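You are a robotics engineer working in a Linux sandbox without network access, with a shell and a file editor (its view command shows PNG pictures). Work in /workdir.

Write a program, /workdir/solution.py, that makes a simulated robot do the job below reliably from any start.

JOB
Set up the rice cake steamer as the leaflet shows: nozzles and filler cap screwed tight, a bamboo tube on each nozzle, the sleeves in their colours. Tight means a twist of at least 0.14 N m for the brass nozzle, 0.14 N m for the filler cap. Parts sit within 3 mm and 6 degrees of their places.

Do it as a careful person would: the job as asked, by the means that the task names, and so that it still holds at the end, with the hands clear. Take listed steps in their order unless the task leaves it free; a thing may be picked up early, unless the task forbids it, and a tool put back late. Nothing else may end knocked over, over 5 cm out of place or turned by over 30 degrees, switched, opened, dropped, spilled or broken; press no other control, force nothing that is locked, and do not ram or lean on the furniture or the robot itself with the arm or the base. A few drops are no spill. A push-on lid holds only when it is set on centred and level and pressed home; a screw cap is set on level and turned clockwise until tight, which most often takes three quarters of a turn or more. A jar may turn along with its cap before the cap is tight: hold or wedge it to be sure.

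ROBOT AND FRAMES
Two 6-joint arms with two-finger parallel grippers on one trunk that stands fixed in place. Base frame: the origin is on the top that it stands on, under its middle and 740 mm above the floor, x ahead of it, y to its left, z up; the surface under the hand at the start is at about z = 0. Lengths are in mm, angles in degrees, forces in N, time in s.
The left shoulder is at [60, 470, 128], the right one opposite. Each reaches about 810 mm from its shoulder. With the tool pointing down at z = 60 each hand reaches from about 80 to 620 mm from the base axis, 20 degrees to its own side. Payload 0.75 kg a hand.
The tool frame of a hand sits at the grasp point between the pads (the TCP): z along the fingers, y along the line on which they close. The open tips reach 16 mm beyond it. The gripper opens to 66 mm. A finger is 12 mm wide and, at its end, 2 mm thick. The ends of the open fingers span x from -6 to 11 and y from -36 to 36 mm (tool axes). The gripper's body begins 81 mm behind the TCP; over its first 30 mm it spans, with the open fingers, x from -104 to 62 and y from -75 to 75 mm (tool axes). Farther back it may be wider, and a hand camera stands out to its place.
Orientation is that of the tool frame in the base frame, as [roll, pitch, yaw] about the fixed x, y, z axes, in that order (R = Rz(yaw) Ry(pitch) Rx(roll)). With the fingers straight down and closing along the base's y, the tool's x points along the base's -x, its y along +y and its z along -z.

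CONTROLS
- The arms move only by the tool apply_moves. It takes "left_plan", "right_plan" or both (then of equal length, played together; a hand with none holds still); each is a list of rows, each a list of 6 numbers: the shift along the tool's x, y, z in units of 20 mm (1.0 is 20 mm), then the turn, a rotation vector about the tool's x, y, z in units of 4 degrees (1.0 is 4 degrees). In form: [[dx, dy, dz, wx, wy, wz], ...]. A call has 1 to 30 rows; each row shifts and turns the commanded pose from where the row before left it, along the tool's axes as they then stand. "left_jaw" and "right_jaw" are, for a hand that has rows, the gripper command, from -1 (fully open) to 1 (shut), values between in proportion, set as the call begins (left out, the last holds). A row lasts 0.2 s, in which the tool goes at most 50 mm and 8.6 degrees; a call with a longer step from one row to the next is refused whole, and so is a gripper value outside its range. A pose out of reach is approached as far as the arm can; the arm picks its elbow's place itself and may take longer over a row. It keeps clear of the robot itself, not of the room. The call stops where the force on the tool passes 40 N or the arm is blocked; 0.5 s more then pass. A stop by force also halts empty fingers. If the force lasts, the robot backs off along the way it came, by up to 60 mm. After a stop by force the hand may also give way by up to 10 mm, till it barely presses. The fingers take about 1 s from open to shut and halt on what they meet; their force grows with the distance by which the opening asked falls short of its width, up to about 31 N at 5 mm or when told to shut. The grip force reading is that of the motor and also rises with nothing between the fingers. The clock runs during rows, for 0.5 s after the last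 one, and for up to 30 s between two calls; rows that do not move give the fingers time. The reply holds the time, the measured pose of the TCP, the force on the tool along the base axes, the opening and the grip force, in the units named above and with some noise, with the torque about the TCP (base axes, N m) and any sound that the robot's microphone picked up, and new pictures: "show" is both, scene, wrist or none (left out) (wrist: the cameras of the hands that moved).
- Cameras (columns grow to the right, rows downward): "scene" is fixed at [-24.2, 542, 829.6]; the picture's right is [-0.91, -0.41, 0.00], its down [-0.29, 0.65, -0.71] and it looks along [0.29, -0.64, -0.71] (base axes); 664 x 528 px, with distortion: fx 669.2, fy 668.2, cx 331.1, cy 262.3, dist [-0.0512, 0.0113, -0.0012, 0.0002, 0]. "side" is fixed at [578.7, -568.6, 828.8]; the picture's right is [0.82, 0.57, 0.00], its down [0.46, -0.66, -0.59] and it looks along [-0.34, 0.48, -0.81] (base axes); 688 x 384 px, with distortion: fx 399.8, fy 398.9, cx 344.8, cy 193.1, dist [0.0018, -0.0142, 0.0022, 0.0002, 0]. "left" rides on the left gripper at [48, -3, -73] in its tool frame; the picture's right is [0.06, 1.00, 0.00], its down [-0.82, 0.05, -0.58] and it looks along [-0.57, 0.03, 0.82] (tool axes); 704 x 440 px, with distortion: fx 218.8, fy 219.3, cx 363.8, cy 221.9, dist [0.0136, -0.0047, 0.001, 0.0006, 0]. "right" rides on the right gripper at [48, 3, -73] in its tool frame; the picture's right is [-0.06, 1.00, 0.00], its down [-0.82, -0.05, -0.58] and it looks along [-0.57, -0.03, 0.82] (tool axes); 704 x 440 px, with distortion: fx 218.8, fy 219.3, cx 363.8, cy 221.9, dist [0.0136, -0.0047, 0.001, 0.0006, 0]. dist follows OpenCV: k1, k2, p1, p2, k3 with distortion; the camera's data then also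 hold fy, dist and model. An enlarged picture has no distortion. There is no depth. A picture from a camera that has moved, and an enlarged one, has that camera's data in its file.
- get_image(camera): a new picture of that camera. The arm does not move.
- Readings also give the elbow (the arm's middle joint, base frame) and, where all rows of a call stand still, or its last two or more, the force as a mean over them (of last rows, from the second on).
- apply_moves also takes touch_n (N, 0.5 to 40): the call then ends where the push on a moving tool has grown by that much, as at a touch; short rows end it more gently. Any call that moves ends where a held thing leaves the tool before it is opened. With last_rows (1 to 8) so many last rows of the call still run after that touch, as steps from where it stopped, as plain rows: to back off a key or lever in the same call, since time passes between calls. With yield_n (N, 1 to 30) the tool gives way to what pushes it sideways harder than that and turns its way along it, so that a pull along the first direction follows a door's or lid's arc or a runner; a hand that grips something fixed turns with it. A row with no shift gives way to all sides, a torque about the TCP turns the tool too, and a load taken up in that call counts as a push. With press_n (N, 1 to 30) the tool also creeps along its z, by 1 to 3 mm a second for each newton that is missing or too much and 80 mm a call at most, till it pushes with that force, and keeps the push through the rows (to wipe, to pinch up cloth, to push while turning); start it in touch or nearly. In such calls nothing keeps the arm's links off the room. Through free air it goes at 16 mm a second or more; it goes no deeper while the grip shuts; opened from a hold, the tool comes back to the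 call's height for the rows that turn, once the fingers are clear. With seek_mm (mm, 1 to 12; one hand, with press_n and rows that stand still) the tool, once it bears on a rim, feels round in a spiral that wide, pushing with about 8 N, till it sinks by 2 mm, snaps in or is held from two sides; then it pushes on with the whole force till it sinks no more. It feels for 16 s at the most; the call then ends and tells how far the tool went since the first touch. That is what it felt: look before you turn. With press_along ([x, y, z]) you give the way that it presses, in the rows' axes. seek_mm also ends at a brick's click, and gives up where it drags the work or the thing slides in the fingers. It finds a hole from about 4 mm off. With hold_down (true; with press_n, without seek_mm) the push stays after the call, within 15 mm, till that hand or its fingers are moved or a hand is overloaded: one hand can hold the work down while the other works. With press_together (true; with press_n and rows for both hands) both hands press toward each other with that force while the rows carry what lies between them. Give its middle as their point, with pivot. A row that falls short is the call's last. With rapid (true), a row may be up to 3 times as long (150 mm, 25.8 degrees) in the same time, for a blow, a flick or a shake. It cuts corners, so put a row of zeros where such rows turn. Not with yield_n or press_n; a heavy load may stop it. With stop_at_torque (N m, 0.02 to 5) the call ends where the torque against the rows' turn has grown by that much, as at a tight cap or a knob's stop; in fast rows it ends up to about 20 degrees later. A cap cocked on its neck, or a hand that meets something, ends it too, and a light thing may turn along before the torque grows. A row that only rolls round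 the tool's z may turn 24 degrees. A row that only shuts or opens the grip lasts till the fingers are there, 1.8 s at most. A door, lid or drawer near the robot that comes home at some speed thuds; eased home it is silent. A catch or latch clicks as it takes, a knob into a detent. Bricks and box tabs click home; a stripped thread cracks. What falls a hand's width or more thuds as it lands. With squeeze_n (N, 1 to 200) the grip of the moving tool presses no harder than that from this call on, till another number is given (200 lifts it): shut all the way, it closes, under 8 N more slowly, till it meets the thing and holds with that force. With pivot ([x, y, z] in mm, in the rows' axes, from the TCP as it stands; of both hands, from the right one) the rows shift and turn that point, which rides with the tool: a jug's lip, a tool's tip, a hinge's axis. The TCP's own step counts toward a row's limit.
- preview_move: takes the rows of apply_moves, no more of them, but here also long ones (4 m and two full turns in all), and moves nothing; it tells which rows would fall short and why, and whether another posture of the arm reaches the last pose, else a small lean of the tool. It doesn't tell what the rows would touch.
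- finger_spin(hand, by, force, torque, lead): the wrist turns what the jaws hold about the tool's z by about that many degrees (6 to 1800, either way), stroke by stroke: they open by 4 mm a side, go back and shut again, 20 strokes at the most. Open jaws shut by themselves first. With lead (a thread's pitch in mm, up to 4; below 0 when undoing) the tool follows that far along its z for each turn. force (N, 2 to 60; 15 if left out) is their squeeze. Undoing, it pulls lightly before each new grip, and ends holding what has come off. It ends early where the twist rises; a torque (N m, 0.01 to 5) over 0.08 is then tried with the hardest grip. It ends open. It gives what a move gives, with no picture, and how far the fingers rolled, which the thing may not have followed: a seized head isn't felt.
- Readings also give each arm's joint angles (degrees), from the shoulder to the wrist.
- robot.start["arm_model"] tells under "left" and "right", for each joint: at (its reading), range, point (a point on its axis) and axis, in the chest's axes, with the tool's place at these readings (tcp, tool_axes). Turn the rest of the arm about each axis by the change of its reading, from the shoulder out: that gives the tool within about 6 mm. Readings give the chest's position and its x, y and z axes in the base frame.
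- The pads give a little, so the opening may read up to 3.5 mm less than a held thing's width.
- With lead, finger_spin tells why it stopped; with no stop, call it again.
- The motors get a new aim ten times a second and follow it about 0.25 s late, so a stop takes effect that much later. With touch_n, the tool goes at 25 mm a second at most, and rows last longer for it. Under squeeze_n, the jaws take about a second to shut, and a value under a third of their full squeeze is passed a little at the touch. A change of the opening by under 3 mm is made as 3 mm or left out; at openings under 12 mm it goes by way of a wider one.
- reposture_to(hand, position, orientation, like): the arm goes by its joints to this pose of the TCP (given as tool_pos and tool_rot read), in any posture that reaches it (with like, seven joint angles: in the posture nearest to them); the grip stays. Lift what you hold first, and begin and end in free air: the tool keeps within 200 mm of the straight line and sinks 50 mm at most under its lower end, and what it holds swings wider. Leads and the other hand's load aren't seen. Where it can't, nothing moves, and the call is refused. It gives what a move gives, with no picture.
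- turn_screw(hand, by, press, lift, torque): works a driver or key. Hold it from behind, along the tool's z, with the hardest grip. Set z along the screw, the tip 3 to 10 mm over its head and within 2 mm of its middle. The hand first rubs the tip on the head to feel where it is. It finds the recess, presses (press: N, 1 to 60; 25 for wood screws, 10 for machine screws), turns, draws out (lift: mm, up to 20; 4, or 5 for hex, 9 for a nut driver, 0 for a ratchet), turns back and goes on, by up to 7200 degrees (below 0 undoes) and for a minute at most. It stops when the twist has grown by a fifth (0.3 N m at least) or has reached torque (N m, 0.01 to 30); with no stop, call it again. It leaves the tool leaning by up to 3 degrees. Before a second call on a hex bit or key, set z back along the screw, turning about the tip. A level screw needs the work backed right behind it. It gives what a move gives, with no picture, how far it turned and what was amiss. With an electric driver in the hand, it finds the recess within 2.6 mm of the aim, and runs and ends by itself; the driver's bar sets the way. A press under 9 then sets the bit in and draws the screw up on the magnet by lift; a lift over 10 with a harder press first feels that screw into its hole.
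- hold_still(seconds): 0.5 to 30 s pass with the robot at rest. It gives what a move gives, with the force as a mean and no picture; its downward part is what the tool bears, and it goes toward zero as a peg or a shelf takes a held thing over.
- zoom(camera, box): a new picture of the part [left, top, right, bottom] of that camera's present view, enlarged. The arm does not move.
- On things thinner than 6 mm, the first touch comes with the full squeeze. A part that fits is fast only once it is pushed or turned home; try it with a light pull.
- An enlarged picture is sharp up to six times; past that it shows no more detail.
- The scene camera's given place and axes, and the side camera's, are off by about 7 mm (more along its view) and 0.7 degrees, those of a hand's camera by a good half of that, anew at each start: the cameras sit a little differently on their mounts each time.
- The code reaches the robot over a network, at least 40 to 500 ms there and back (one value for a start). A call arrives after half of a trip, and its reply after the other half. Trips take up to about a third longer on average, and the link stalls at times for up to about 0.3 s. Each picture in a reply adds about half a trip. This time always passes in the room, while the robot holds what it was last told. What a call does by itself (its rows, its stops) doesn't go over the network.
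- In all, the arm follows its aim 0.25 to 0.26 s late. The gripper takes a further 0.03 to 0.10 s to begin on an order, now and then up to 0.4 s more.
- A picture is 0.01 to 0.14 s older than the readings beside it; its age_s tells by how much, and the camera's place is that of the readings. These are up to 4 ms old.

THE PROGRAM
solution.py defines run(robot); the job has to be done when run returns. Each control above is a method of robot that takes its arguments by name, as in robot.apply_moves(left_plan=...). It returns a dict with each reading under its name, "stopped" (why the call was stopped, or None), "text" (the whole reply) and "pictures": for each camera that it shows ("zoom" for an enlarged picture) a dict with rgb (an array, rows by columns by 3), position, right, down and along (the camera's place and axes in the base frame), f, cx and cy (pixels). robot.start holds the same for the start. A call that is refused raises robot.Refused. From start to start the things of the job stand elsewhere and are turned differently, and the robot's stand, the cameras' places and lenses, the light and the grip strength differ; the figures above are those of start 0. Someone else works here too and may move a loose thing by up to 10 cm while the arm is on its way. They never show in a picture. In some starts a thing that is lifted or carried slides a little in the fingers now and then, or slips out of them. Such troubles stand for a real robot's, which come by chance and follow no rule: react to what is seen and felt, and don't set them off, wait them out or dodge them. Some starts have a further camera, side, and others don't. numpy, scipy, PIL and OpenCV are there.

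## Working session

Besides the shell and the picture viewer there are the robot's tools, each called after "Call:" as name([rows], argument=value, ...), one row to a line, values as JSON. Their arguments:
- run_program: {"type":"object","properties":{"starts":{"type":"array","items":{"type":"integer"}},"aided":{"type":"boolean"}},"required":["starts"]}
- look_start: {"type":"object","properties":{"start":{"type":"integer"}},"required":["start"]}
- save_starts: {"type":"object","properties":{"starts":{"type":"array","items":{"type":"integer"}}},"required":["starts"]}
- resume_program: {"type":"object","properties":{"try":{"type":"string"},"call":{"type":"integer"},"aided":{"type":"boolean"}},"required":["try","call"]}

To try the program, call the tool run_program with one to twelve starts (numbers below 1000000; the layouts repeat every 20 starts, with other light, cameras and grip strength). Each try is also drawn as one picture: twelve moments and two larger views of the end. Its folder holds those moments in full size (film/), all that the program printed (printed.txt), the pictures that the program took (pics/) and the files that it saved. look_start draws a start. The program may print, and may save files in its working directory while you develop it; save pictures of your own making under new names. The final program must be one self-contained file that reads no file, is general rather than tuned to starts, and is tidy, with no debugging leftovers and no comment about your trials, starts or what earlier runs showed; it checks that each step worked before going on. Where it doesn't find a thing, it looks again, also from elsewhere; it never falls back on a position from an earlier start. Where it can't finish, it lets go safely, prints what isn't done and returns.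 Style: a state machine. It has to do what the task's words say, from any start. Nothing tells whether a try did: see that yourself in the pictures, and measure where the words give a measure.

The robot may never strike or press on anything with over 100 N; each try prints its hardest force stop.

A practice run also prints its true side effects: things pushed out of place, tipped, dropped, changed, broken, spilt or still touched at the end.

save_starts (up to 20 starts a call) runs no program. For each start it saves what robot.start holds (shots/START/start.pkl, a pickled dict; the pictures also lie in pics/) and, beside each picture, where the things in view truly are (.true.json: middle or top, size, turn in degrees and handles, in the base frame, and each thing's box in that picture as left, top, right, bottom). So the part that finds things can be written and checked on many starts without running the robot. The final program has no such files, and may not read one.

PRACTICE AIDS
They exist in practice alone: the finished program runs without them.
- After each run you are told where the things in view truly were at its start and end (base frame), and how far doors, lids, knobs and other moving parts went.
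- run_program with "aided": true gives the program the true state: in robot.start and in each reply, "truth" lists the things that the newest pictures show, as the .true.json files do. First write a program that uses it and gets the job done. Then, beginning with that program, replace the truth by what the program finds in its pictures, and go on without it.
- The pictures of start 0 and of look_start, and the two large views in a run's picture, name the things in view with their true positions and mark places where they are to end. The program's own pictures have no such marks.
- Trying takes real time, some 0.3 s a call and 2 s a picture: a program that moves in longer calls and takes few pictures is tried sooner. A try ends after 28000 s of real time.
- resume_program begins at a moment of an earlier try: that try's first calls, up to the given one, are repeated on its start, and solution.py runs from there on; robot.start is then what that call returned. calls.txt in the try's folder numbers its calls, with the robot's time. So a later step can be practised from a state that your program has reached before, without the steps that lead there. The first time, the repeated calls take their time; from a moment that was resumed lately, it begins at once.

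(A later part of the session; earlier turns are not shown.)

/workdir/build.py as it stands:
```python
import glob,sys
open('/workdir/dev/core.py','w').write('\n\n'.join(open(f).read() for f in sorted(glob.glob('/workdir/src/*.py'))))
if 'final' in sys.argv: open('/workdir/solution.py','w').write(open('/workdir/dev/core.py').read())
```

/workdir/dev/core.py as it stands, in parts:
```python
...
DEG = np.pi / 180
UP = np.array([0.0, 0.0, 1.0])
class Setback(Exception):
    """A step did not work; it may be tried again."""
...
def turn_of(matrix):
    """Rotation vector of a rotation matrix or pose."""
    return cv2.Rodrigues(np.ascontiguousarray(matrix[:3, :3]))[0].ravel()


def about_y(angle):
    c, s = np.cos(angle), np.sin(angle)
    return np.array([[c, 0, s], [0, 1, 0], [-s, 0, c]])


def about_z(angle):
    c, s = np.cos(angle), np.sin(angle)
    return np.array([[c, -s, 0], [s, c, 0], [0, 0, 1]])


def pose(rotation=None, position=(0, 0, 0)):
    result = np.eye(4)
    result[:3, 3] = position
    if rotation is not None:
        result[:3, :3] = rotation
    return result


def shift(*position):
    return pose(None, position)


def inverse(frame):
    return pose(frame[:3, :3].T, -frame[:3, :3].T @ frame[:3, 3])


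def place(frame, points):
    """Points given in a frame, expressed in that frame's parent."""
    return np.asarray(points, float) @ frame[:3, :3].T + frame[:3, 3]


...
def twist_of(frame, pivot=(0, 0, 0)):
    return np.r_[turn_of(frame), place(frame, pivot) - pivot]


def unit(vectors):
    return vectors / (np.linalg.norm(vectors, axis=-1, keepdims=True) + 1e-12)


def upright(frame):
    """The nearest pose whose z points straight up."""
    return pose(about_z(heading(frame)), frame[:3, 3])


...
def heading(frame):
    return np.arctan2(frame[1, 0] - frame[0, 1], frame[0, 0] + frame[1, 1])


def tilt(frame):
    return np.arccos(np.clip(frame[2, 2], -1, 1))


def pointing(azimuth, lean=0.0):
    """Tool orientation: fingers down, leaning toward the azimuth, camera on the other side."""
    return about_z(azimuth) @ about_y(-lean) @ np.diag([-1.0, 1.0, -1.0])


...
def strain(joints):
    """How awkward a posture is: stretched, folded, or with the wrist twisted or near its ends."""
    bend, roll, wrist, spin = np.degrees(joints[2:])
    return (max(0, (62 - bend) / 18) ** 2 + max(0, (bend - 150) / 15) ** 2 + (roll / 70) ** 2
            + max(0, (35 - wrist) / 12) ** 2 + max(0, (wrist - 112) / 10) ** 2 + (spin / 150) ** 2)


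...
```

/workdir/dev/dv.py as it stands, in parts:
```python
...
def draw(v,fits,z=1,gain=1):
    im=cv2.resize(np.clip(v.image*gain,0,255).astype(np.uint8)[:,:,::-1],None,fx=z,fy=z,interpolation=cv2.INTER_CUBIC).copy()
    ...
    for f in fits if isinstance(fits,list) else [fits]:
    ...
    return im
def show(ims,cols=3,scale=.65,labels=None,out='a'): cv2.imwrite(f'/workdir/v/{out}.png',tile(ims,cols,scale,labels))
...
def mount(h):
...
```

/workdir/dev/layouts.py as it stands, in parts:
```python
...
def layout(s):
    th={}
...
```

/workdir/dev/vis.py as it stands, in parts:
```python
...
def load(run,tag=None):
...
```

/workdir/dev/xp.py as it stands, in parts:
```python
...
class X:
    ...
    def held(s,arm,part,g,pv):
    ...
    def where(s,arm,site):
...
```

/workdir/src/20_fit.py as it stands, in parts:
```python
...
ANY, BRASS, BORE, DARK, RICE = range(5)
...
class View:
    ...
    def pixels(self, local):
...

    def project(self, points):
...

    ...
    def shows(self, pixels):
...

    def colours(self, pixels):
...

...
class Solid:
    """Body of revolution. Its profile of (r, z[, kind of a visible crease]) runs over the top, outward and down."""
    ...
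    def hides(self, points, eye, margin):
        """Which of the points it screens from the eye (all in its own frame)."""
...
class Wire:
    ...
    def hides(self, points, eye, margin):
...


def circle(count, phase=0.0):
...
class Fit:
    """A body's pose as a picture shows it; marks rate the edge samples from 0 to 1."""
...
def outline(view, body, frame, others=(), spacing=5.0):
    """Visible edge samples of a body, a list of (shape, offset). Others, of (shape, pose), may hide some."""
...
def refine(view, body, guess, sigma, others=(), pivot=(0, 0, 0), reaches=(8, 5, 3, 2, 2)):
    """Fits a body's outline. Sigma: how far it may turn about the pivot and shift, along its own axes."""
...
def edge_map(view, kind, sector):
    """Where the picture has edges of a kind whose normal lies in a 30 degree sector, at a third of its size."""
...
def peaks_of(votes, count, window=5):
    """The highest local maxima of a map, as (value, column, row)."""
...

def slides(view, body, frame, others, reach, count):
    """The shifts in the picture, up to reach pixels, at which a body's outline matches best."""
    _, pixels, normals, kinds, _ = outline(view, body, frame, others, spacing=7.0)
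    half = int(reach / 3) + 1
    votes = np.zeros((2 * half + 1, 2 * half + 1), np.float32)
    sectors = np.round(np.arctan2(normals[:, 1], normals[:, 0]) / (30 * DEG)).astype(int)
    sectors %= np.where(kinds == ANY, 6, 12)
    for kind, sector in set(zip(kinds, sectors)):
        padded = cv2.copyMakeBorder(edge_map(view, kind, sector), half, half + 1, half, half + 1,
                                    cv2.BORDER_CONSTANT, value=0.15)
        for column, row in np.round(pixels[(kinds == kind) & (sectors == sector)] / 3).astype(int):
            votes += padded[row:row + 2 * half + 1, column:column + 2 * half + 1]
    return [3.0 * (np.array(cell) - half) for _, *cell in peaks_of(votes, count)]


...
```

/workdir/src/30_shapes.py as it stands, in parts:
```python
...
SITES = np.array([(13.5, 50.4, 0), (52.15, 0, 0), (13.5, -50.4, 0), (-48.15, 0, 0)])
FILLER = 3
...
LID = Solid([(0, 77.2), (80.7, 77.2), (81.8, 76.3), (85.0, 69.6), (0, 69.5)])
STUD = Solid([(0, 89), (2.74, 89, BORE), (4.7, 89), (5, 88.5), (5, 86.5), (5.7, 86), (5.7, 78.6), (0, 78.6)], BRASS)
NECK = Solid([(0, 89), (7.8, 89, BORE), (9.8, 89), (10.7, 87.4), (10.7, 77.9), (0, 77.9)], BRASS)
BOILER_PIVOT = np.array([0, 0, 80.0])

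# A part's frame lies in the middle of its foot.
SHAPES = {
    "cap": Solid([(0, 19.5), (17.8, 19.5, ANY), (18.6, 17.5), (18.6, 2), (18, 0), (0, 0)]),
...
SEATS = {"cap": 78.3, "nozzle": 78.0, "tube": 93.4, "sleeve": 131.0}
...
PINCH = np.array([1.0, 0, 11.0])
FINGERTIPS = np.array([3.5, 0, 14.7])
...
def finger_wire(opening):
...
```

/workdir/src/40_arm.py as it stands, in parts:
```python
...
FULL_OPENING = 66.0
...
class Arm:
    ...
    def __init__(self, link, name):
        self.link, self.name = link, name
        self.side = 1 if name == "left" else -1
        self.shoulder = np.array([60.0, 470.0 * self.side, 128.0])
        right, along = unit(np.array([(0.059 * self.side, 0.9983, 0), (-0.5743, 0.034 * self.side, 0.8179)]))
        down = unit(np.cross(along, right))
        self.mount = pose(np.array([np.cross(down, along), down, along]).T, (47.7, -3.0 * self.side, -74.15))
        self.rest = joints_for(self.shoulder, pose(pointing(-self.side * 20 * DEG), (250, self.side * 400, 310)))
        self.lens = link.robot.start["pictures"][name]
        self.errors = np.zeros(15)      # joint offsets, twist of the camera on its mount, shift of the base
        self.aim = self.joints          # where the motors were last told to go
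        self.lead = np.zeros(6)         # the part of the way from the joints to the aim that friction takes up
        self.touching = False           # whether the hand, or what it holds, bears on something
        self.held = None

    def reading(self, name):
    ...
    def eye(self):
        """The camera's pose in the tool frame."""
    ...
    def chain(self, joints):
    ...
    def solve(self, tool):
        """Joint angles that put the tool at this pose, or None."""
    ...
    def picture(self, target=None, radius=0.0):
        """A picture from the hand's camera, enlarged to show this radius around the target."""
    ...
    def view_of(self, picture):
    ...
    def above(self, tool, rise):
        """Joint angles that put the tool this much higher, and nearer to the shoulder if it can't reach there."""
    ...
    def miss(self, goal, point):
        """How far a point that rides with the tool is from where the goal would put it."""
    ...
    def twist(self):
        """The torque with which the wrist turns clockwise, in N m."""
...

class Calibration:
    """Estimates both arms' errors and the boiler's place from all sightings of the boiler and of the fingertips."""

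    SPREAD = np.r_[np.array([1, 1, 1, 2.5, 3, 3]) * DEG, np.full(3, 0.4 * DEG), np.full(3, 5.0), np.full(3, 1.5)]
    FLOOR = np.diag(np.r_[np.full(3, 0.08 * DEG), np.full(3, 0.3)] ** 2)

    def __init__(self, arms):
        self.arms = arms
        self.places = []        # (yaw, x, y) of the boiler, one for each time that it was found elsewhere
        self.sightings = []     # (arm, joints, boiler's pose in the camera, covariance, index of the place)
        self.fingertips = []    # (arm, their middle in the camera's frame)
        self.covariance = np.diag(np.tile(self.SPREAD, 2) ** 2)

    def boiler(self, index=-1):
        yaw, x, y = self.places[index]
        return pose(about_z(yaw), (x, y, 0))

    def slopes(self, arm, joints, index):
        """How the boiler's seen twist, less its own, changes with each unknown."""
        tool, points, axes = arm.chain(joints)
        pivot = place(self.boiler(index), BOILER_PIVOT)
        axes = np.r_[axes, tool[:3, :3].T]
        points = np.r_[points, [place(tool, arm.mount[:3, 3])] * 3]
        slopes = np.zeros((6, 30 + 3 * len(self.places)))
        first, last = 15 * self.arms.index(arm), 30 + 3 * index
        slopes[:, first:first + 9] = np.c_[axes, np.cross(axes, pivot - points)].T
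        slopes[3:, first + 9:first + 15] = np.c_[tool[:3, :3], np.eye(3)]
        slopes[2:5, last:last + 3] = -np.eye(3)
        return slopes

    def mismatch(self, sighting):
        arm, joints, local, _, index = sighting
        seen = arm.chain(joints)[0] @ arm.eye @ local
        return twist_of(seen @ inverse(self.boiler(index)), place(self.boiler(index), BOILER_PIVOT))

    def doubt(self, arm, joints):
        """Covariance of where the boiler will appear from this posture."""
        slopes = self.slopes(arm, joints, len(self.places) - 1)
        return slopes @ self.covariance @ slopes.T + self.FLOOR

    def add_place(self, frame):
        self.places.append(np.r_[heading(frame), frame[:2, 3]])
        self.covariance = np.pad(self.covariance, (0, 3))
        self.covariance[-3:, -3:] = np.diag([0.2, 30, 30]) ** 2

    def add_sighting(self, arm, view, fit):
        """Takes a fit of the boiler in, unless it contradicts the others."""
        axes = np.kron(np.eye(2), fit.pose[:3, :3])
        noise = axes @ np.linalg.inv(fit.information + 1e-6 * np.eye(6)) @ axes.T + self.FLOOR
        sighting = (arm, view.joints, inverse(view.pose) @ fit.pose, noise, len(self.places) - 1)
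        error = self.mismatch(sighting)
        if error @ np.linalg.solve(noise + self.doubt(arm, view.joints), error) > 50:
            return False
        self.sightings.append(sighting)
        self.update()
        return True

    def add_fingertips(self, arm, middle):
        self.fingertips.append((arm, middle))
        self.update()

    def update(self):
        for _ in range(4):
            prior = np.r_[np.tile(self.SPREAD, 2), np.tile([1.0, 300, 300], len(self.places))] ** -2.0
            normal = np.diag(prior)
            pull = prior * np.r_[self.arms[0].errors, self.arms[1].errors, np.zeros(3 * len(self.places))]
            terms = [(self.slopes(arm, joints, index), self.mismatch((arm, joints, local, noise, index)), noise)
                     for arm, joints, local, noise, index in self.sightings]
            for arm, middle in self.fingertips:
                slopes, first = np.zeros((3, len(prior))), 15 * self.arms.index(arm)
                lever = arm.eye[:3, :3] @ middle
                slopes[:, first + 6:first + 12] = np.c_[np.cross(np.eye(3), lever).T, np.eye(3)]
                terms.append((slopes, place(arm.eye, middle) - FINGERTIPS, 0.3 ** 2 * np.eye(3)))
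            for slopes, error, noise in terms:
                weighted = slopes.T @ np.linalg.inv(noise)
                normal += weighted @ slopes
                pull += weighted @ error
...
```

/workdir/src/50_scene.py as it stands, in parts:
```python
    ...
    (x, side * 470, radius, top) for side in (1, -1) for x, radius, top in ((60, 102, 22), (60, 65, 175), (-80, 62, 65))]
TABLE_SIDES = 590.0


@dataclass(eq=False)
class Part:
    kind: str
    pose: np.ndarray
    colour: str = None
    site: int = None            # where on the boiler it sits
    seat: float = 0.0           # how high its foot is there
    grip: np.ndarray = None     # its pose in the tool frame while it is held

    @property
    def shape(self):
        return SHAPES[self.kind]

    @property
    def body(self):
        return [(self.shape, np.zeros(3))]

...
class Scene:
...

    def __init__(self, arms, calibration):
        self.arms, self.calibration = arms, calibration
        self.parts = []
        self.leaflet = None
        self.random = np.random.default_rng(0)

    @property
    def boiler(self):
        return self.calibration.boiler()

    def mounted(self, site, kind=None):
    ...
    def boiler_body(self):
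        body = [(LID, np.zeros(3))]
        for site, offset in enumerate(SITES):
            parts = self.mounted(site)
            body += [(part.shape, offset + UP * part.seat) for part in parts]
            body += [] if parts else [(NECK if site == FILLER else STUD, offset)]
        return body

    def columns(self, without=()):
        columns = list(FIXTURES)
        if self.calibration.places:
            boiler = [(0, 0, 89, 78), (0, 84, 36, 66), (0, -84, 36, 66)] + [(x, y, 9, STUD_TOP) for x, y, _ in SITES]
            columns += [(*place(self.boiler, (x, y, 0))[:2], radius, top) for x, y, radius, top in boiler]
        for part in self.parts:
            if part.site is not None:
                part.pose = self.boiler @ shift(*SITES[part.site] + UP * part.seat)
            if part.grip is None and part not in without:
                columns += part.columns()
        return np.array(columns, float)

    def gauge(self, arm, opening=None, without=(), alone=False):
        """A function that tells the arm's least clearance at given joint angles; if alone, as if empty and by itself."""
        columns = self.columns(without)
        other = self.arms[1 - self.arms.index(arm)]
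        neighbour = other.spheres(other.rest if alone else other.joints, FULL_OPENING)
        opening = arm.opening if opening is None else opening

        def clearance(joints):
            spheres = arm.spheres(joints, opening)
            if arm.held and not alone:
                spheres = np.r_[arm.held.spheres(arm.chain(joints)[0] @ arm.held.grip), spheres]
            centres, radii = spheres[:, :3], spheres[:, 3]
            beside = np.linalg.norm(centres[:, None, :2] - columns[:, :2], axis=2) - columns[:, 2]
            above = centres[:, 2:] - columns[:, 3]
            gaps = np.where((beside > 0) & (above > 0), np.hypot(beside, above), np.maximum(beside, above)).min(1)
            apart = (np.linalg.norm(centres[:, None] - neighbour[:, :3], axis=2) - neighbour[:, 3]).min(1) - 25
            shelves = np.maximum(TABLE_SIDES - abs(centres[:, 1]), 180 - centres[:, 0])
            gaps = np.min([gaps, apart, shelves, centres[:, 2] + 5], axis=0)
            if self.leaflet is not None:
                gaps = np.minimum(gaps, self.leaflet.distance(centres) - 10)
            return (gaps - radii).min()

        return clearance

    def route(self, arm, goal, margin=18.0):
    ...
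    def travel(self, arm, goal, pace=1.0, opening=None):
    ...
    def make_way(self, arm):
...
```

View /workdir/v/a.png

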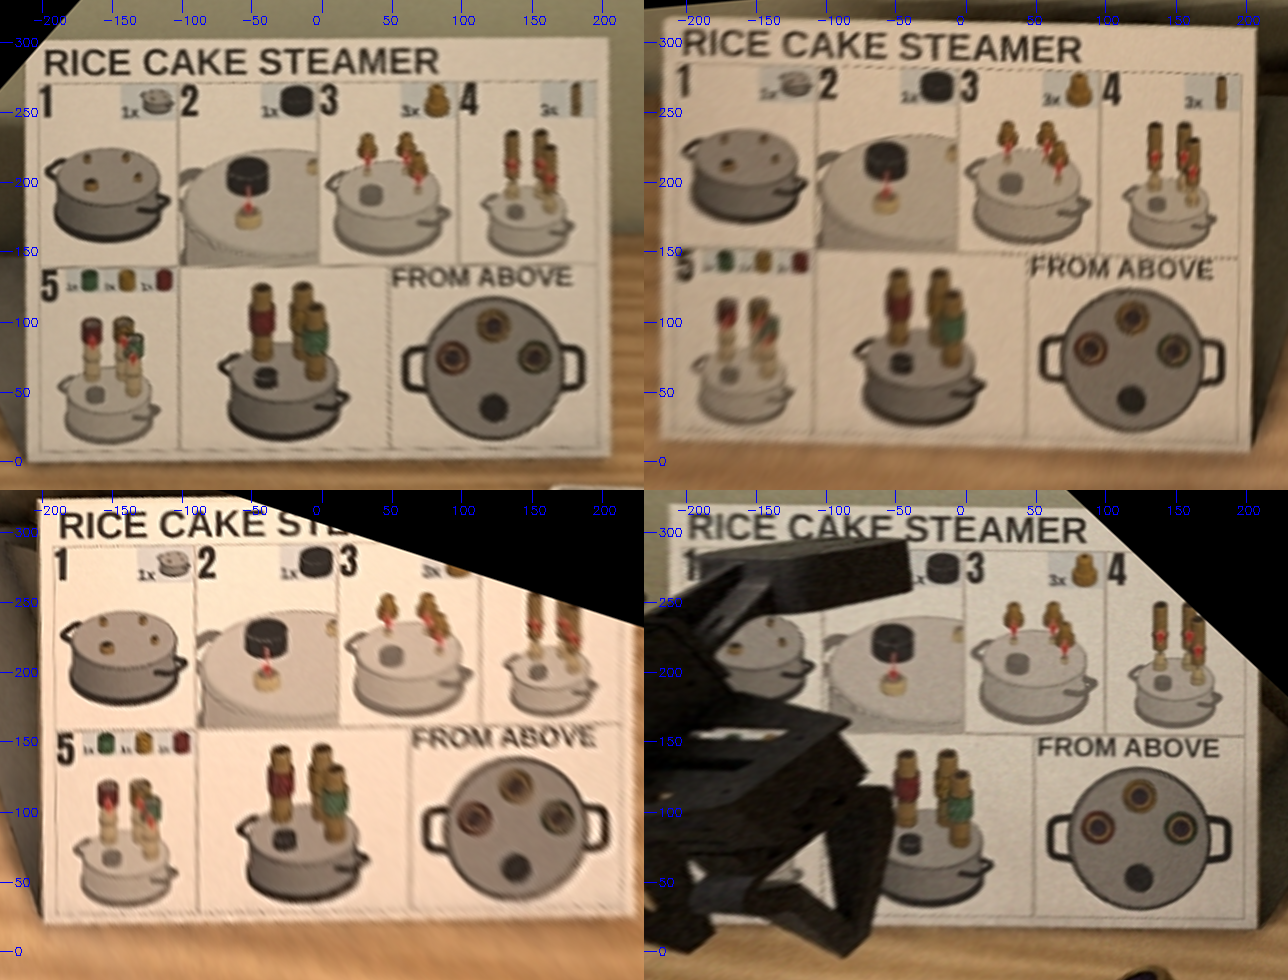

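```bash
cd /workdir && python3 - <<'E'
import re
p='src/20_fit.py'; s=open(p).read()
i=s.index('def slides(')
s=s[:i]+'''def slides(view, body, frame, others, reach, axes, count):
    """The poses, up to reach from the frame along two axes, where a body's outline matches best, after their votes."""
    points, _, normals, kinds, _ = outline(view, body, frame, others, spacing=7.0)
    if len(points) < 12:
        return []
    local = place(inverse(view.pose) @ frame, points)
    ticks = np.linspace(-reach, reach, 2 * int(reach * view.f / local[:, 2].mean() / 3) + 3)
    shifts = ticks[None, :, None] * axes[0] + ticks[:, None, None] * axes[1]
    cells = (view.pixels(local + (shifts @ view.pose[:3, :3])[:, :, None]) / 3).astype(np.float32)
    sectors = np.round(np.arctan2(normals[:, 1], normals[:, 0]) / (30 * DEG)).astype(int)
    sectors %= np.where(kinds == ANY, 6, 12)
    votes = np.zeros(cells.shape[:2], np.float32)
    for kind, sector in set(zip(kinds, sectors)):
        chosen = cells[:, :, (kinds == kind) & (sectors == sector)]
        votes += cv2.remap(edge_map(view, kind, sector), chosen.reshape(len(ticks), -1, 2), None, cv2.INTER_LINEAR,
                           borderValue=0.15).reshape(chosen.shape[:3]).sum(2)
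    return [(vote / max(len(points), 20), shift(*shifts[row, column]) @ frame)
            for vote, column, row in peaks_of(votes, count)]


def matches(view, body, guesses, sigma, reach, others=(), pivot=(0, 0, 0), level=True, count=3):
    """Fits within reach (mm) of the guesses, best first: at the same height if level, else at the same distance."""
    candidates, starts = [], []
    for guess in guesses:
        sightline = unit(place(guess, pivot) - view.pose[:3, 3])
        sideways = unit(np.cross(sightline, view.pose[:3, 1]))
        axes = np.eye(3) if level else (sideways, np.cross(sightline, sideways))
        candidates += slides(view, body, guess, others, reach, axes, count)
    for _, frame in sorted(candidates, key=lambda candidate: -candidate[0]):
        if len(starts) < count and all((abs(frame - other) * [60, 60, 60, 1]).max() > 3 for other in starts):
            starts.append(frame)
    fits = [refine(view, body, frame, sigma, others, pivot, (12, 8, 5, 3, 2, 2)) for frame in starts]
    return sorted(fits, key=lambda fit: -fit.score)


def locate(view, body, guesses, *arguments, **options):
    """The best of the matches; one without marks where there is none."""
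    fits = matches(view, body, guesses, *arguments, **options)
    return fits[0] if fits else Fit(np.eye(4), np.zeros(0), np.zeros((0, 3)), np.zeros(0))


def colour_of(view, shape, frame, others=()):
    """The middling colour of what shows of a solid."""
    inside = np.concatenate([circle(12) * (r - 2) + UP * z for z in np.linspace(2, shape.high - 2, 6)
                             for r in [np.interp(z, shape.wall[:, 1], shape.wall[:, 0])]])
    points = place(frame, inside)
    seen = view.shows(view.project(points))
    for other, at in others:
        seen &= ~other.hides(place(inverse(at), points), place(inverse(at), view.pose[:3, 3]), 1.0)
    return np.median(view.colours(view.project(points[seen])), axis=0) if seen.any() else np.ones(3)
'''
open(p,'w').write(s)

p='src/30_shapes.py'; s=open(p).read()
s=s.replace('''
# A part's frame lies''','''BARE_BOILER = [(LID, np.zeros(3))] + [(NECK if site == FILLER else STUD, SITES[site]) for site in range(4)]

# The leaflet's drawing of the boiler from above, in the boiler's axes; how it leans and how high its middle is.
DRAWING_SCALE = 0.595
DRAWING = [(Solid([(0, 0.1), (radius, 0.1), (radius, 0), (0, 0)], kind), DRAWING_SCALE * centre)
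           for radius, kind, centre in zip((51, 12.3, 12.3, 12.3, 11), (DARK, ANY, ANY, ANY, DARK), [0 * UP, *SITES])]
DRAWING_POSE = pose(about_y(-60 * DEG), (0, 0, 63))

# A part's frame lies''')
open(p,'w').write(s)

p='src/40_arm.py'; s=open(p).read()
s=s.replace("250, self.side * 400, 310","250, self.side * 400, 320")
open(p,'w').write(s)

p='src/50_scene.py'; s=open(p).read()
s=s.replace('''TABLE_SIDES = 590.0
''','''TABLE_SIDES = 590.0
LEAFLET_TOP, LOOSE_TOP, TRAY_TOP = 265.0, 115.0, 20.0
''')
s=s.replace('''    seat: float = 0.0           # how high its foot is there
''','''    seat: float = 0.0           # how high its foot is there
    done: bool = False          # whether it was fastened and then seen in its place
''')
s=s.replace('''    def __init__(self, arms, calibration):
        self.arms, self.calibration = arms, calibration
        self.parts = []
        self.leaflet = None
        self.random = np.random.default_rng(0)

    @property
    def boiler(self):
        return self.calibration.boiler()
''','''    def __init__(self, arms):
        self.arms = arms
        self.parts = []
        self.boiler = None
        self.drawing = None         # pose of the leaflet's drawing from above
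        self.floor = LEAFLET_TOP    # how high the things may be that have not been found
        self.random = np.random.default_rng(0)

    def nearest_arms(self, point):
        return sorted(self.arms, key=lambda arm: np.linalg.norm(point - arm.shoulder))

    def loose(self, kind):
        return [part for part in self.parts if part.kind == kind and part.site is None and part.grip is None]

    def seat(self, site, kind):
        return self.boiler @ shift(*SITES[site] + UP * SEATS[kind])
''')
s=s.replace('''        body = [(LID, np.zeros(3))]
        for site, offset in enumerate(SITES):
            parts = self.mounted(site)
            body += [(part.shape, offset + UP * part.seat) for part in parts]
            body += [] if parts else [(NECK if site == FILLER else STUD, offset)]
        return body
''','''        body = BARE_BOILER[:1]
        for site, (stud, offset) in enumerate(BARE_BOILER[1:]):
            body += [(part.shape, offset + UP * part.seat) for part in self.mounted(site)] or [(stud, offset)]
        return body
''')
s=s.replace("if self.calibration.places:","if self.boiler is not None:")
s=s.replace('''    def gauge(self, arm, opening=None, without=(), alone=False):
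        """A function that tells the arm's least clearance at given joint angles; if alone, as if empty and by itself."""
        columns = self.columns(without)''','''    def gauge(self, arm, opening=None, without=(), alone=False, floor=None):
        """A function that tells the arm's least clearance at given joint angles; if alone, as if empty and by itself."""
        columns, floor = self.columns(without), self.floor if floor is None else floor''')
s=s.replace('''            gaps = np.min([gaps, apart, shelves, centres[:, 2] + 5], axis=0)
            if self.leaflet is not None:
                gaps = np.minimum(gaps, self.leaflet.distance(centres) - 10)
            return (gaps - radii).min()

        return clearance
''','''            gaps = np.min([gaps, apart, shelves, centres[:, 2] - floor], axis=0)
            if self.drawing is not None:
                before = place(inverse(self.drawing), centres)[:, 2]
                gaps = np.minimum(gaps, np.maximum(before, centres[:, 2] - LEAFLET_TOP) - 10)
            return (gaps - radii).min()

        return clearance

    def in_sight(self, arm, joints, points, without=()):
        """Which points the hand's camera would see from this posture: steeply, past the fingers and unscreened."""
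        tool, links, _ = arm.chain(joints)
        camera = tool @ arm.eye
        x, y, depth = place(inverse(camera), points).T
        distance = np.linalg.norm(points - camera[:3, 3], axis=1)
        seen = ((abs(x) < 1.0 * depth) & (y < -0.08 * depth) & (y > -0.8 * depth) & (distance < 600)
                & (camera[2, 3] - points[:, 2] > 0.64 * distance))
        rays = points[seen, None] + np.linspace(0.01, 0.9, 22)[:, None] ** 1.5 * (camera[:3, 3] - points[seen, None])
        columns, limbs = self.columns(without), np.linspace(links[1:3], links[2:4], 7).reshape(-1, 3)
        beside = np.linalg.norm(rays[:, :, None, :2] - columns[:, :2], axis=3) - columns[:, 2]
        seen[seen] = ~(((beside < 0) & (rays[:, :, 2:] < columns[:, 3]))
                       .any((1, 2)) | (np.linalg.norm(rays[:, :, None] - limbs, axis=3) < 38).any((1, 2)))
        return seen
''')
open(p,'w').write(s)

p='src/40_arm.py'; s=open(p).read()
i=s.index('class Calibration:')
s=s[:i]+'''class Calibration:
    """Estimates an arm's errors and the boiler's place from sightings of the boiler and of the fingertips."""

    SPREAD = np.r_[np.array([1, 1, 1, 2.5, 3, 3]) * DEG, np.full(3, 0.4 * DEG), np.full(3, 5.0), np.full(3, 1.5)]
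    FLOOR = np.diag(np.r_[np.full(3, 0.08 * DEG), np.full(3, 0.3)] ** 2)

    def __init__(self, arms, boiler):
        self.arms = arms
        self.place = np.r_[heading(boiler), boiler[:2, 3]]
        self.sightings = []     # (arm, joints, boiler's pose in the camera, covariance)
        self.fingertips = []    # (arm, their middle in the camera's frame)
        self.covariance = np.diag(np.r_[self.SPREAD, self.SPREAD, 0.2, 20, 20] ** 2)

    @property
    def boiler(self):
        return pose(about_z(self.place[0]), (*self.place[1:], 0))

    def slopes(self, arm, joints):
        """How the boiler's seen twist, less its own, changes with each unknown."""
        tool, points, axes = arm.chain(joints)
        axes = np.r_[axes, tool[:3, :3].T]
        points = np.r_[points, [place(tool, arm.mount[:3, 3])] * 3]
        slopes, first = np.zeros((6, 33)), 15 * self.arms.index(arm)
        slopes[:, first:first + 9] = np.c_[axes, np.cross(axes, place(self.boiler, BOILER_PIVOT) - points)].T
        slopes[3:, first + 9:first + 15] = np.c_[tool[:3, :3], np.eye(3)]
        slopes[2:5, 30:] = -np.eye(3)
        return slopes

    def mismatch(self, arm, joints, local):
        seen = arm.chain(joints)[0] @ arm.eye @ local
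        return twist_of(seen @ inverse(self.boiler), place(self.boiler, BOILER_PIVOT))

    def doubt(self, arm, joints):
        """Covariance of where the boiler will appear from this posture."""
        slopes = self.slopes(arm, joints)
        return slopes @ self.covariance @ slopes.T + self.FLOOR

    def add_sighting(self, arm, view, fit):
        """Takes a fit of the boiler in, unless it contradicts the others."""
        axes = np.kron(np.eye(2), fit.pose[:3, :3])
        noise = axes @ np.linalg.inv(fit.information + 1e-6 * np.eye(6)) @ axes.T + self.FLOOR
        local = inverse(view.pose) @ fit.pose
        error = self.mismatch(arm, view.joints, local)
        if error @ np.linalg.solve(noise + self.doubt(arm, view.joints), error) > 50:
            return False
        self.sightings.append((arm, view.joints, local, noise))
        self.update()
        return True

    def update(self):
        prior = np.r_[self.SPREAD, self.SPREAD, 1.0, 300, 300] ** -2.0
        for _ in range(4):
            normal, pull = np.diag(prior), prior * np.r_[self.arms[0].errors, self.arms[1].errors, np.zeros(3)]
            terms = [(self.slopes(arm, joints), self.mismatch(arm, joints, local), noise)
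                     for arm, joints, local, noise in self.sightings]
            for arm, middle in self.fingertips:
                slopes, first = np.zeros((3, 33)), 15 * self.arms.index(arm)
                slopes[:, first + 6:first + 12] = np.c_[np.cross(np.eye(3), arm.eye[:3, :3] @ middle).T, np.eye(3)]
                terms.append((slopes, place(arm.eye, middle) - FINGERTIPS, 0.3 ** 2 * np.eye(3)))
            for slopes, error, noise in terms:
                weighted = slopes.T @ np.linalg.inv(noise)
                normal += weighted @ slopes
                pull += weighted @ error
            self.covariance = np.linalg.inv(normal)
            step = self.covariance @ pull
            for arm, part in zip(self.arms, (step[:15], step[15:30])):
                arm.errors = arm.errors - part
            self.place = self.place - step[30:]
'''
open(p,'w').write(s)
E
cat > src/60_eyes.py <<'E'
# ---------------------------------------------------------------- finding the things

SIGHTLINE = about_y(-14 * DEG) @ UP     # along which the hand's camera sees well past the fingers, in tool axes
PARTS_NEEDED = {"cap": 1, "nozzle": 3, "tube": 3, "sleeve": 3}
SQUARE = 48.0


def squares(xs, ys):
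    """The middles of the squares that tile a stretch of the table."""
    return np.array(list(itertools.product(np.arange(*xs, SQUARE), np.arange(*ys, SQUARE), [0.0])))


def tint(rgb):
    """Red against green and green against blue, whatever the brightness."""
    return -np.diff(np.log(np.asarray(rgb) + 4.0))


class Eyes:
    """Finds the things in the hands' pictures and keeps the scene up to date."""

    def __init__(self, scene):
        self.scene = scene
        self.white = {}     # for each arm, the tint in which its camera shows grey

    def screens(self, without=(), mounted=True):
        """The parts, which may hide what is looked at."""
        self.scene.columns()
        poses = {arm.held: arm.tool @ arm.held.grip for arm in self.scene.arms if arm.held}
        return [(part.shape, poses.get(part, part.pose)) for part in self.scene.parts
                if (mounted or part.site is None) and part not in without]

    def vantages(self, arm, target, distances):
        """Postures from which the camera looks at the target from these distances."""
        clearance, found = self.scene.gauge(arm, FULL_OPENING, alone=True), []
        for azimuth, lean, distance in itertools.product(range(0, 360, 20), (-10, 5, 20, 35), distances):
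            rotation = pointing(azimuth * DEG, lean * DEG)
            joints = arm.solve(pose(rotation, target - rotation @ (arm.eye[:3, 3] + distance * SIGHTLINE)))
            if joints is not None and strain(joints) < 3.5 and clearance(joints) > 28:
                found.append(joints)
        return found

    def go_and_see(self, arm, vantages, merit=lambda joints: 0.0):
        """Goes to the best of the vantages, the length of the way counting against it."""
        if not vantages:
            raise Setback(f"no vantage for the {arm.name} arm")
        self.scene.make_way(arm)
        self.scene.travel(arm, max(vantages, key=lambda joints: merit(joints) - abs(joints - arm.joints).max()),
                          opening=FULL_OPENING)

    def overviews(self, arms, targets):
        """Whole pictures from above these points, with the arms that took them."""
        for arm, target in itertools.product(arms, np.array(targets, float)):
            vantages = self.vantages(arm, target, (420, 480))
            if vantages:
                self.go_and_see(arm, vantages, lambda joints: -strain(joints))
                yield arm, arm.picture()

    def find_leaflet(self):
        """Finds the leaflet by its drawing of the boiler from above."""
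        guesses = [shift(*square) @ DRAWING_POSE for square in squares((300, 750), (-450, 400))]
        give = [0.12, 0.05, 0.08, 15, 15, 15]
        for arm, view in self.overviews(self.scene.arms[::-1], [(480, -150, 60), (420, -300, 60), (480, 100, 60)]):
            for rough in matches(view, DRAWING, guesses, give, SQUARE / 2)[:2]:
                near = arm.picture(rough.pose[:3, 3], 85)
                fit = locate(near, DRAWING, [rough.pose], give, 12, level=False)
                if fit.score > 0.7:
                    self.scene.drawing, self.scene.floor = fit.pose, LOOSE_TOP
                    return self.read_drawing(near, fit.pose)
        raise Setback("the leaflet is not to be seen")

    @staticmethod
    def read_drawing(view, frame):
        """The colour of the sleeve at each site: of the three rings the reddest, the greenest and the other."""
        rings = [place(frame, DRAWING_SCALE * (centre + 18.3 * circle(24))) for centre in SITES[:FILLER]]
        redness = [tint(np.median(view.colours(view.project(ring)), axis=0))[0] for ring in rings]
        return [("green", "yellow", "red")[rank] for rank in np.argsort(np.argsort(redness))]

    def find_boiler(self):
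        """Finds the boiler, wherever it stands and however it is turned."""
        guesses = [shift(*square) for square in squares((100, 520), (-300, 320))]
        give, body = [0.06, 0.06, 0.1, 15, 15, 15], self.scene.boiler_body()
        for arm, view in self.overviews(self.scene.arms[::-1], [(300, 0, 80), (200, -100, 80), (300, 120, 80)]):
            for rough in matches(view, body[:1], guesses, give, SQUARE / 2, pivot=BOILER_PIVOT)[:2]:
                near = arm.picture(place(rough.pose, BOILER_PIVOT), 115)
                lid = locate(near, body[:1], [rough.pose], give, 15, pivot=BOILER_PIVOT, level=False)
                spun = [lid.pose @ pose(about_z(yaw * DEG)) for yaw in range(0, 360, 5)]
                fittings = locate(near, body[1:], spun, give, 5, pivot=BOILER_PIVOT, count=4)
                fit = refine(near, body, fittings.pose, give, pivot=BOILER_PIVOT)
                if fit.score > 0.65 and fittings.score > 0.5:
                    self.scene.boiler = pose(about_z(heading(fit.pose)), place(fit.pose, BOILER_PIVOT) * [1, 1, 0])
                    return
        raise Setback("the boiler is not to be seen")

    def calibrate(self, arm, calibration):
        """Looks at the fingertips, and at the boiler from the postures that tell most about the arm's errors."""
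        looks, wanted = 0, 5
        for _ in range(wanted + 4):
            middle = place(self.scene.boiler, BOILER_PIVOT)
            self.go_and_see(arm, self.vantages(arm, middle, (210, 270)),
                            lambda joints: np.linalg.slogdet(calibration.doubt(arm, joints))[1])
            if not any(arm is measured for measured, _ in calibration.fingertips):
                calibration.fingertips += [(arm, middle) for middle in self.fingertips(arm)]
                calibration.update()
            doubt = np.sqrt(np.diag(calibration.doubt(arm, arm.joints))[3:].max())
            view = arm.picture(middle, 125 if doubt > 3 else 100)
            fit = locate(view, BARE_BOILER, [self.scene.boiler], [0.1] * 3 + [20] * 3, min(60, 6 + 3 * doubt),
                         pivot=BOILER_PIVOT, level=False)
            if fit.score > 0.7 and calibration.add_sighting(arm, view, fit):
                self.scene.boiler, looks = calibration.boiler, looks + 1
                self.white[arm] = tint(np.median(view.colours(view.project(place(fit.pose, 25 * circle(24) + 77 * UP))), 0))
            if looks == wanted:
                return
        raise Setback(f"the {arm.name} arm could not be calibrated")

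    @staticmethod
    def fingertips(arm):
        """The middle between the fingertips in the camera's frame, as a list that is empty if they don't show well."""
        view = arm.picture(place(arm.tool, FINGERTIPS), 62)
        view.pose, view.masked[:] = arm.mount, 0
        guesses = [shift(*arm.mount[:3, 2] * depth) for depth in (-10, -5, 0, 5, 10)]
        fit = locate(view, finger_wire(arm.opening), guesses, [0.003] * 3 + [5] * 3, 13,
                     pivot=FINGERTIPS, level=False, count=8)
        return [place(inverse(arm.mount) @ fit.pose, FINGERTIPS)] if fit.score > 0.7 else []

    def missing(self):
        return [kind for kind, count in PARTS_NEEDED.items()
                if sum(part.kind == kind for part in self.scene.parts) < count]

    def search(self, near):
        """Looks over the table, from this point outward, till no part is missing."""
        scene, table = self.scene, squares((-70, 560), (-552, 560))
        columns = scene.columns(scene.parts)
        free = (np.linalg.norm(table[:, None, :2] - columns[:, :2], axis=2) > columns[:, 2]).all(1)
        table = table[free & (place(inverse(scene.drawing), table)[:, 2] > 0)]
        for arm in scene.nearest_arms(near):
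            unseen = table[table[:, 1] * arm.side > 0]
            unseen = unseen[np.argsort(np.linalg.norm(unseen - near, axis=1))]
            while len(unseen) and self.missing():
                unseen = unseen[~self.look_over(arm, unseen)]

    def look_over(self, arm, unseen):
        """Looks for missing parts around the first of the unseen squares. Tells which squares are dealt with."""
        scene, dealt = self.scene, np.arange(len(unseen)) == 0
        if not scene.in_sight(arm, arm.joints, unseen[:1] + 20 * UP)[0]:
            around = unseen[np.linalg.norm(unseen - unseen[0], axis=1) < 220].mean(0)
            vantages = [joints for joints in self.vantages(arm, around, (330, 420))
                        if scene.in_sight(arm, joints, unseen[:1] + 20 * UP)[0]]
            if not vantages:
                return dealt
            self.go_and_see(arm, vantages, lambda joints: scene.in_sight(arm, joints, unseen + 20 * UP).sum() / 15)
        visible = scene.in_sight(arm, arm.joints, unseen + 20 * UP)
        around = unseen[visible & (np.linalg.norm(unseen - unseen[0], axis=1) < 200)]
        view = arm.picture(np.r_[around, unseen[:1]].mean(0) + 35 * UP, 130)
        self.spot_parts(arm, view, unseen[view.shows(view.project(unseen + 20 * UP))])
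        whole = [view.shows(view.project(unseen + corner)).T for corner in [*28 * circle(4), 90 * UP]]
        return dealt | (visible & np.all(whole, axis=0))

    def spot_parts(self, arm, view, spots):
        pass

    def sight(self, arm, part):
        """Finds a loose part exactly, near where it was last seen."""
        view = arm.picture(part.middle, part.shape.high / 2 + 30)
        fit = locate(view, part.body, [part.pose], [0.003, 0.003, 0.001, 20, 20, 0.7], 22, self.screens([part]))
        if fit.score < 0.55:
            raise Setback(f"the {part.kind} is not where it was")
        part.pose = upright(fit.pose)
E
cat > dev/dbg.py <<'E'
"""Logging wrapper around core for practice runs."""
from dv import *
import traceback
class Log:
    def __init__(s,robot,n=0): s.r=robot; s.n=n; s.start=robot.start; s.Refused=robot.Refused; s.truth=robot.start.get('truth'); s.t=robot.start['t']; s.last=robot.start
    def __getattr__(s,name):
        def f(**k):
            s.n+=1; r=getattr(s.r,name)(**k); s.last=r; s.t=r.get('t',s.t)
            if r.get('pictures'): s.truth=r.get('truth')
            return r
        return f
G=type('G',(),dict(log=None,views=[],ctx=[],verbose=True,deep=0))
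def say(*a):
    with open("log.txt","a") as f: f.write(" "*len(G.ctx)+" ".join(str(x) for x in a)+"\n")
def wrap(cls,name,after=None,announce=False):
    old=getattr(cls,name)
    def new(*a,**k):
        if announce: say('>',name,'#%d t%.0f'%(G.log.n,G.log.t),*[getattr(x,'name',None) or x.kind+(':'+x.colour if x.colour else '') for x in a if isinstance(x,(Arm,Part))]); G.ctx.append(name)
        try: r=old(*a,**k)
        except Setback as e:
            if not hasattr(e,'said'): e.said=1; say('SETBACK',e,'#%d t%.0f'%(G.log.n,G.log.t))
            raise
        finally:
            if announce: G.ctx.pop()
        if after: after(r,*a,**k)
        return r
    setattr(cls,name,new)
def state(arm):
    T=arm.tool; return '%s %s F%s tw%.2f o%.1f'%(arm.name[0],place(T,PINCH).round(1),np.array(arm.reading('force')).round(0),arm.twist(),arm.opening)
def extra():
    r=G.log.last; e={k:v for k,v in r.items() if k not in('t','stopped','text','pictures','truth') and not k.startswith(('left','right','chest','stop'))}
    return (r.get('stopped') or '')[:110]+(str(e) if e else '')
def on_glide(r,arm,goal,pace=0,force=0,opening=None):
    if G.verbose: say('glide',state(arm),'miss',arm.miss(goal,arm.held.grip[:3,3] if arm.held and not force else PINCH).round(1),'rot',(turn_of(arm.tool@inverse(goal))/DEG).round(1),'f%.0f'%force if force else '')
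def on_send(r,arm,*a,**k):
    if extra(): say('!!',extra())
def on_view(v,arm,*a,**k):
    v.tag='/'.join(G.ctx); v.n=G.log.n; v.fits=[]; v.truth=G.log.truth; v.hand=arm.name; v.opening=arm.opening
    for o in G.views[-2:-1]: o.maps={}; o.small=True
    G.views.append(v)
def on_fit(f,view,body,guess,*a,**k):
    if G.deep: return
    if hasattr(view,'fits'): view.fits.append(f)
    if isinstance(guess,list): guess=min(guess,key=lambda g:abs(g-f.pose).sum())
    pv=UP*body[0][0].high if hasattr(body[0][0],'high') else FINGERTIPS; e=twist_of(f.pose@inverse(guess),place(guess,pv)); mid=place(f.pose,pv/2); t=''
    if getattr(view,'truth',None):
        b=min(view.truth,key=lambda t:np.linalg.norm(np.array(t['centre'])-mid)); t='| %s %s tilt %s'%(b['name'][:12],(np.array(b['centre'])-mid).round(0),b.get('tilt'))
    if G.verbose: say('fit #%s %.2f n%d'%(getattr(view,'n','?'),f.score,len(f.marks)),'rot',(e[:3]/DEG).round(1),'d',e[3:].round(1),'at',f.pose[:3,3].round(1),'tilt %.1f'%(tilt(f.pose)/DEG),t)
def deep(name,after):
    old=getattr(core,name)
    def new(*a,**k):
        G.deep+=1
        try: f=old(*a,**k)
        finally: G.deep-=1
        after(f,*a); return f
    setattr(core,name,new)
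def install():
    if getattr(core,'wrapped',0): return
    core.wrapped=1
    wrap(Arm,'glide',on_glide); wrap(Arm,'send',on_send); wrap(Arm,'picture',on_view)
    wrap(Arm,'roll',lambda r,arm,a,*_,**k:G.verbose and say('roll %.1f'%(a/DEG),'q6 %.1f'%(arm.joints[5]/DEG),state(arm)))
    wrap(Arm,'set_jaws',lambda r,arm,o:G.verbose and say('jaws',o,state(arm)))
    wrap(Scene,'travel',lambda r,s,arm,q,*a,**k:G.verbose and say('travel',state(arm),(q/DEG).round()))
    deep('locate',on_fit); deep('matches',lambda fs,*a:[on_fit(f,*a) for f in fs if f.score>.45]); wrap(core,'refine',on_fit)
    for cls in [getattr(core,n) for n in ('Hands','Eyes','Job') if hasattr(core,n)]:
        for n,f in list(vars(cls).items()):
            if callable(f) and not isinstance(f,staticmethod) and n not in QUIET: wrap(cls,n,announce=True)
QUIET=('__init__','stance','screens','vantages','missing','overviews','go_and_see','run','moves','wanted')
def keep(obj,link,name):
    r=link.robot; link.robot=None; rd=link.readings; link.readings=None
    pickle.dump((obj,link,G.log.n),open(name+'.pkl','wb')); link.robot=r; link.readings=rd; say('KEPT',name,'call',G.log.n)
def resume(robot,path):
    obj,link,n=pickle.load(open(path,'rb')); G.log=link.robot=Log(robot,n); link.readings=robot.start; return obj,link
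def done():
    for v in G.views: v.maps={}; v.image=np.clip(v.image,0,255).astype(np.uint8)
    pickle.dump(G.views,open('views.pkl','wb'))
def views(run):
    V=pickle.load(open(f'/workdir/runs/{run}/views.pkl','rb'))
    for v in V: v.image=v.image.astype(np.float32)
    return {v.n:v for v in V}
E
python3 build.py
cat > dev/t3.py <<'E'
from dv import *
from layouts import layout
class A(Arm):
    def __init__(s,st,name): super().__init__(type('L',(),dict(robot=type('R',(),dict(start=st)),readings=st)),name)
ims=[]
for s in range(20):
    st=pickle.load(open(f'/workdir/shots/{s}/start.pkl','rb')); L=layout(s); t=[t for t in L if 'leaflet' in t['name']][0]; b=[t for t in L if 'boiler' in t['name']][0]
    v=A(st,'right').view_of(st['pictures']['right']); t0=time.time()
    F=matches(v,DRAWING,[shift(*q)@DRAWING_POSE for q in squares((300,750),(-450,400))],[0.12,0.05,0.08,15,15,15],24)
    B=matches(v,BARE_BOILER[:1],[shift(*q) for q in squares((100,520),(-300,320))],[.06,.06,.1,15,15,15],24,pivot=BOILER_PIVOT)
    print(s,'%.1fs'%(time.time()-t0),[('%.2f'%f.score,(f.pose[:3,3]-t['centre']).round().tolist()) for f in F[:2]],[('%.2f'%f.score,(f.pose[:3,3]-b['centre']).round().tolist()) for f in B[:2]])
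    ims.append(draw(v,F[:1]+B[:1]))
show(ims[:9],3,.66)
E
python3 dev/t3.py
```

```text
0 1.0s [('0.89', [-51.0, -138.0, -51.0]), ('0.89', [-51.0, -138.0, -51.0])] [('0.98', [21.0, -11.0, -51.0]), ('0.96', [21.0, -11.0, -51.0])]
1 1.1s [('0.95', [-70.0, -138.0, -71.0]), ('0.94', [-70.0, -138.0, -71.0])] [('0.93', [5.0, -3.0, -48.0]), ('0.81', [9.0, 8.0, -55.0])]
2 1.1s [('0.95', [-73.0, -121.0, -74.0]), ('0.46', [-21.0, 84.0, -72.0])] [('0.92', [7.0, 27.0, -55.0]), ('0.88', [5.0, 21.0, -47.0])]
3 1.1s [('0.89', [-74.0, -113.0, -67.0]), ('0.89', [-74.0, -113.0, -67.0])] [('0.97', [-3.0, 18.0, -47.0]), ('0.54', [217.0, -53.0, -40.0])]
4 1.2s [('0.94', [-67.0, -140.0, -76.0]), ('0.38', [184.0, 23.0, -71.0])] [('0.69', [-6.0, -22.0, -46.0]), ('0.66', [-1.0, -27.0, -46.0])]
5 1.1s [('0.95', [-76.0, -149.0, -71.0]), ('0.46', [24.0, -25.0, -69.0])] [('0.66', [-6.0, -20.0, -50.0]), ('0.52', [1.0, -20.0, -50.0])]
6 1.1s [('0.95', [-65.0, -148.0, -62.0]), ('0.95', [-65.0, -148.0, -61.0])] [('0.97', [5.0, -1.0, -50.0]), ('0.50', [26.0, 187.0, -45.0])]
7 1.0s [('0.86', [-62.0, -149.0, -71.0]), ('0.85', [-62.0, -149.0, -71.0])] [('0.69', [6.0, -15.0, -48.0]), ('0.43', [-5.0, -30.0, -46.0])]
8 0.8s [('0.95', [-64.0, -109.0, -65.0]), ('0.45', [50.0, -104.0, -73.0])] [('0.89', [0.0, 9.0, -48.0]), ('0.70', [-3.0, -2.0, -37.0])]
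9 1.0s [('0.93', [-77.0, -132.0, -64.0]), ('0.45', [-75.0, 22.0, -70.0])] [('1.00', [-4.0, 7.0, -51.0]), ('0.63', [265.0, -217.0, -47.0])]
10 0.9s [('0.92', [-52.0, -144.0, -73.0]), ('0.92', [-52.0, -144.0, -73.0])] [('0.71', [-3.0, -38.0, -42.0]), ('0.69', [-5.0, -28.0, -50.0])]
11 1.0s [('0.95', [-71.0, -140.0, -78.0]), ('0.95', [-71.0, -140.0, -78.0])] [('0.78', [-5.0, -9.0, -51.0]), ('0.64', [-11.0, -22.0, -38.0])]
12 1.1s [('0.94', [-71.0, -152.0, -64.0]), ('0.94', [-71.0, -152.0, -64.0])] [('0.92', [11.0, -17.0, -48.0]), ('0.69', [15.0, -2.0, -54.0])]
13 1.0s [('0.97', [-57.0, -137.0, -67.0]), ('0.50', [55.0, -145.0, -68.0])] [('0.83', [19.0, -4.0, -61.0]), ('0.67', [17.0, -16.0, -48.0])]
14 1.1s [('0.94', [-64.0, -147.0, -68.0]), ('0.94', [-64.0, -147.0, -68.0])] [('0.85', [9.0, 1.0, -47.0]), ('0.62', [227.0, -79.0, -42.0])]
15 1.1s [('0.93', [-73.0, -140.0, -76.0]), ('0.93', [-73.0, -141.0, -76.0])] [('0.79', [-10.0, 2.0, -54.0]), ('0.59', [202.0, -117.0, -47.0])]
16 1.1s [('0.94', [-86.0, -141.0, -79.0]), ('0.42', [-67.0, 28.0, -70.0])] [('0.98', [-10.0, 2.0, -56.0]), ('0.53', [7.0, -6.0, -45.0])]
17 0.8s [('0.92', [-64.0, -127.0, -70.0]), ('0.91', [-64.0, -127.0, -70.0])] [('1.00', [-3.0, 18.0, -43.0]), ('0.48', [5.0, 2.0, -40.0])]
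18 0.7s [('0.94', [-59.0, -155.0, -63.0]), ('0.93', [-58.0, -155.0, -64.0])] [('0.91', [14.0, -9.0, -59.0]), ('0.68', [7.0, -20.0, -45.0])]
19 1.0s [('0.94', [-73.0, -117.0, -62.0]), ('0.37', [-18.0, -79.0, -73.0])] [('0.90', [-4.0, 31.0, -46.0]), ('0.65', [222.0, -89.0, -42.0])]
```

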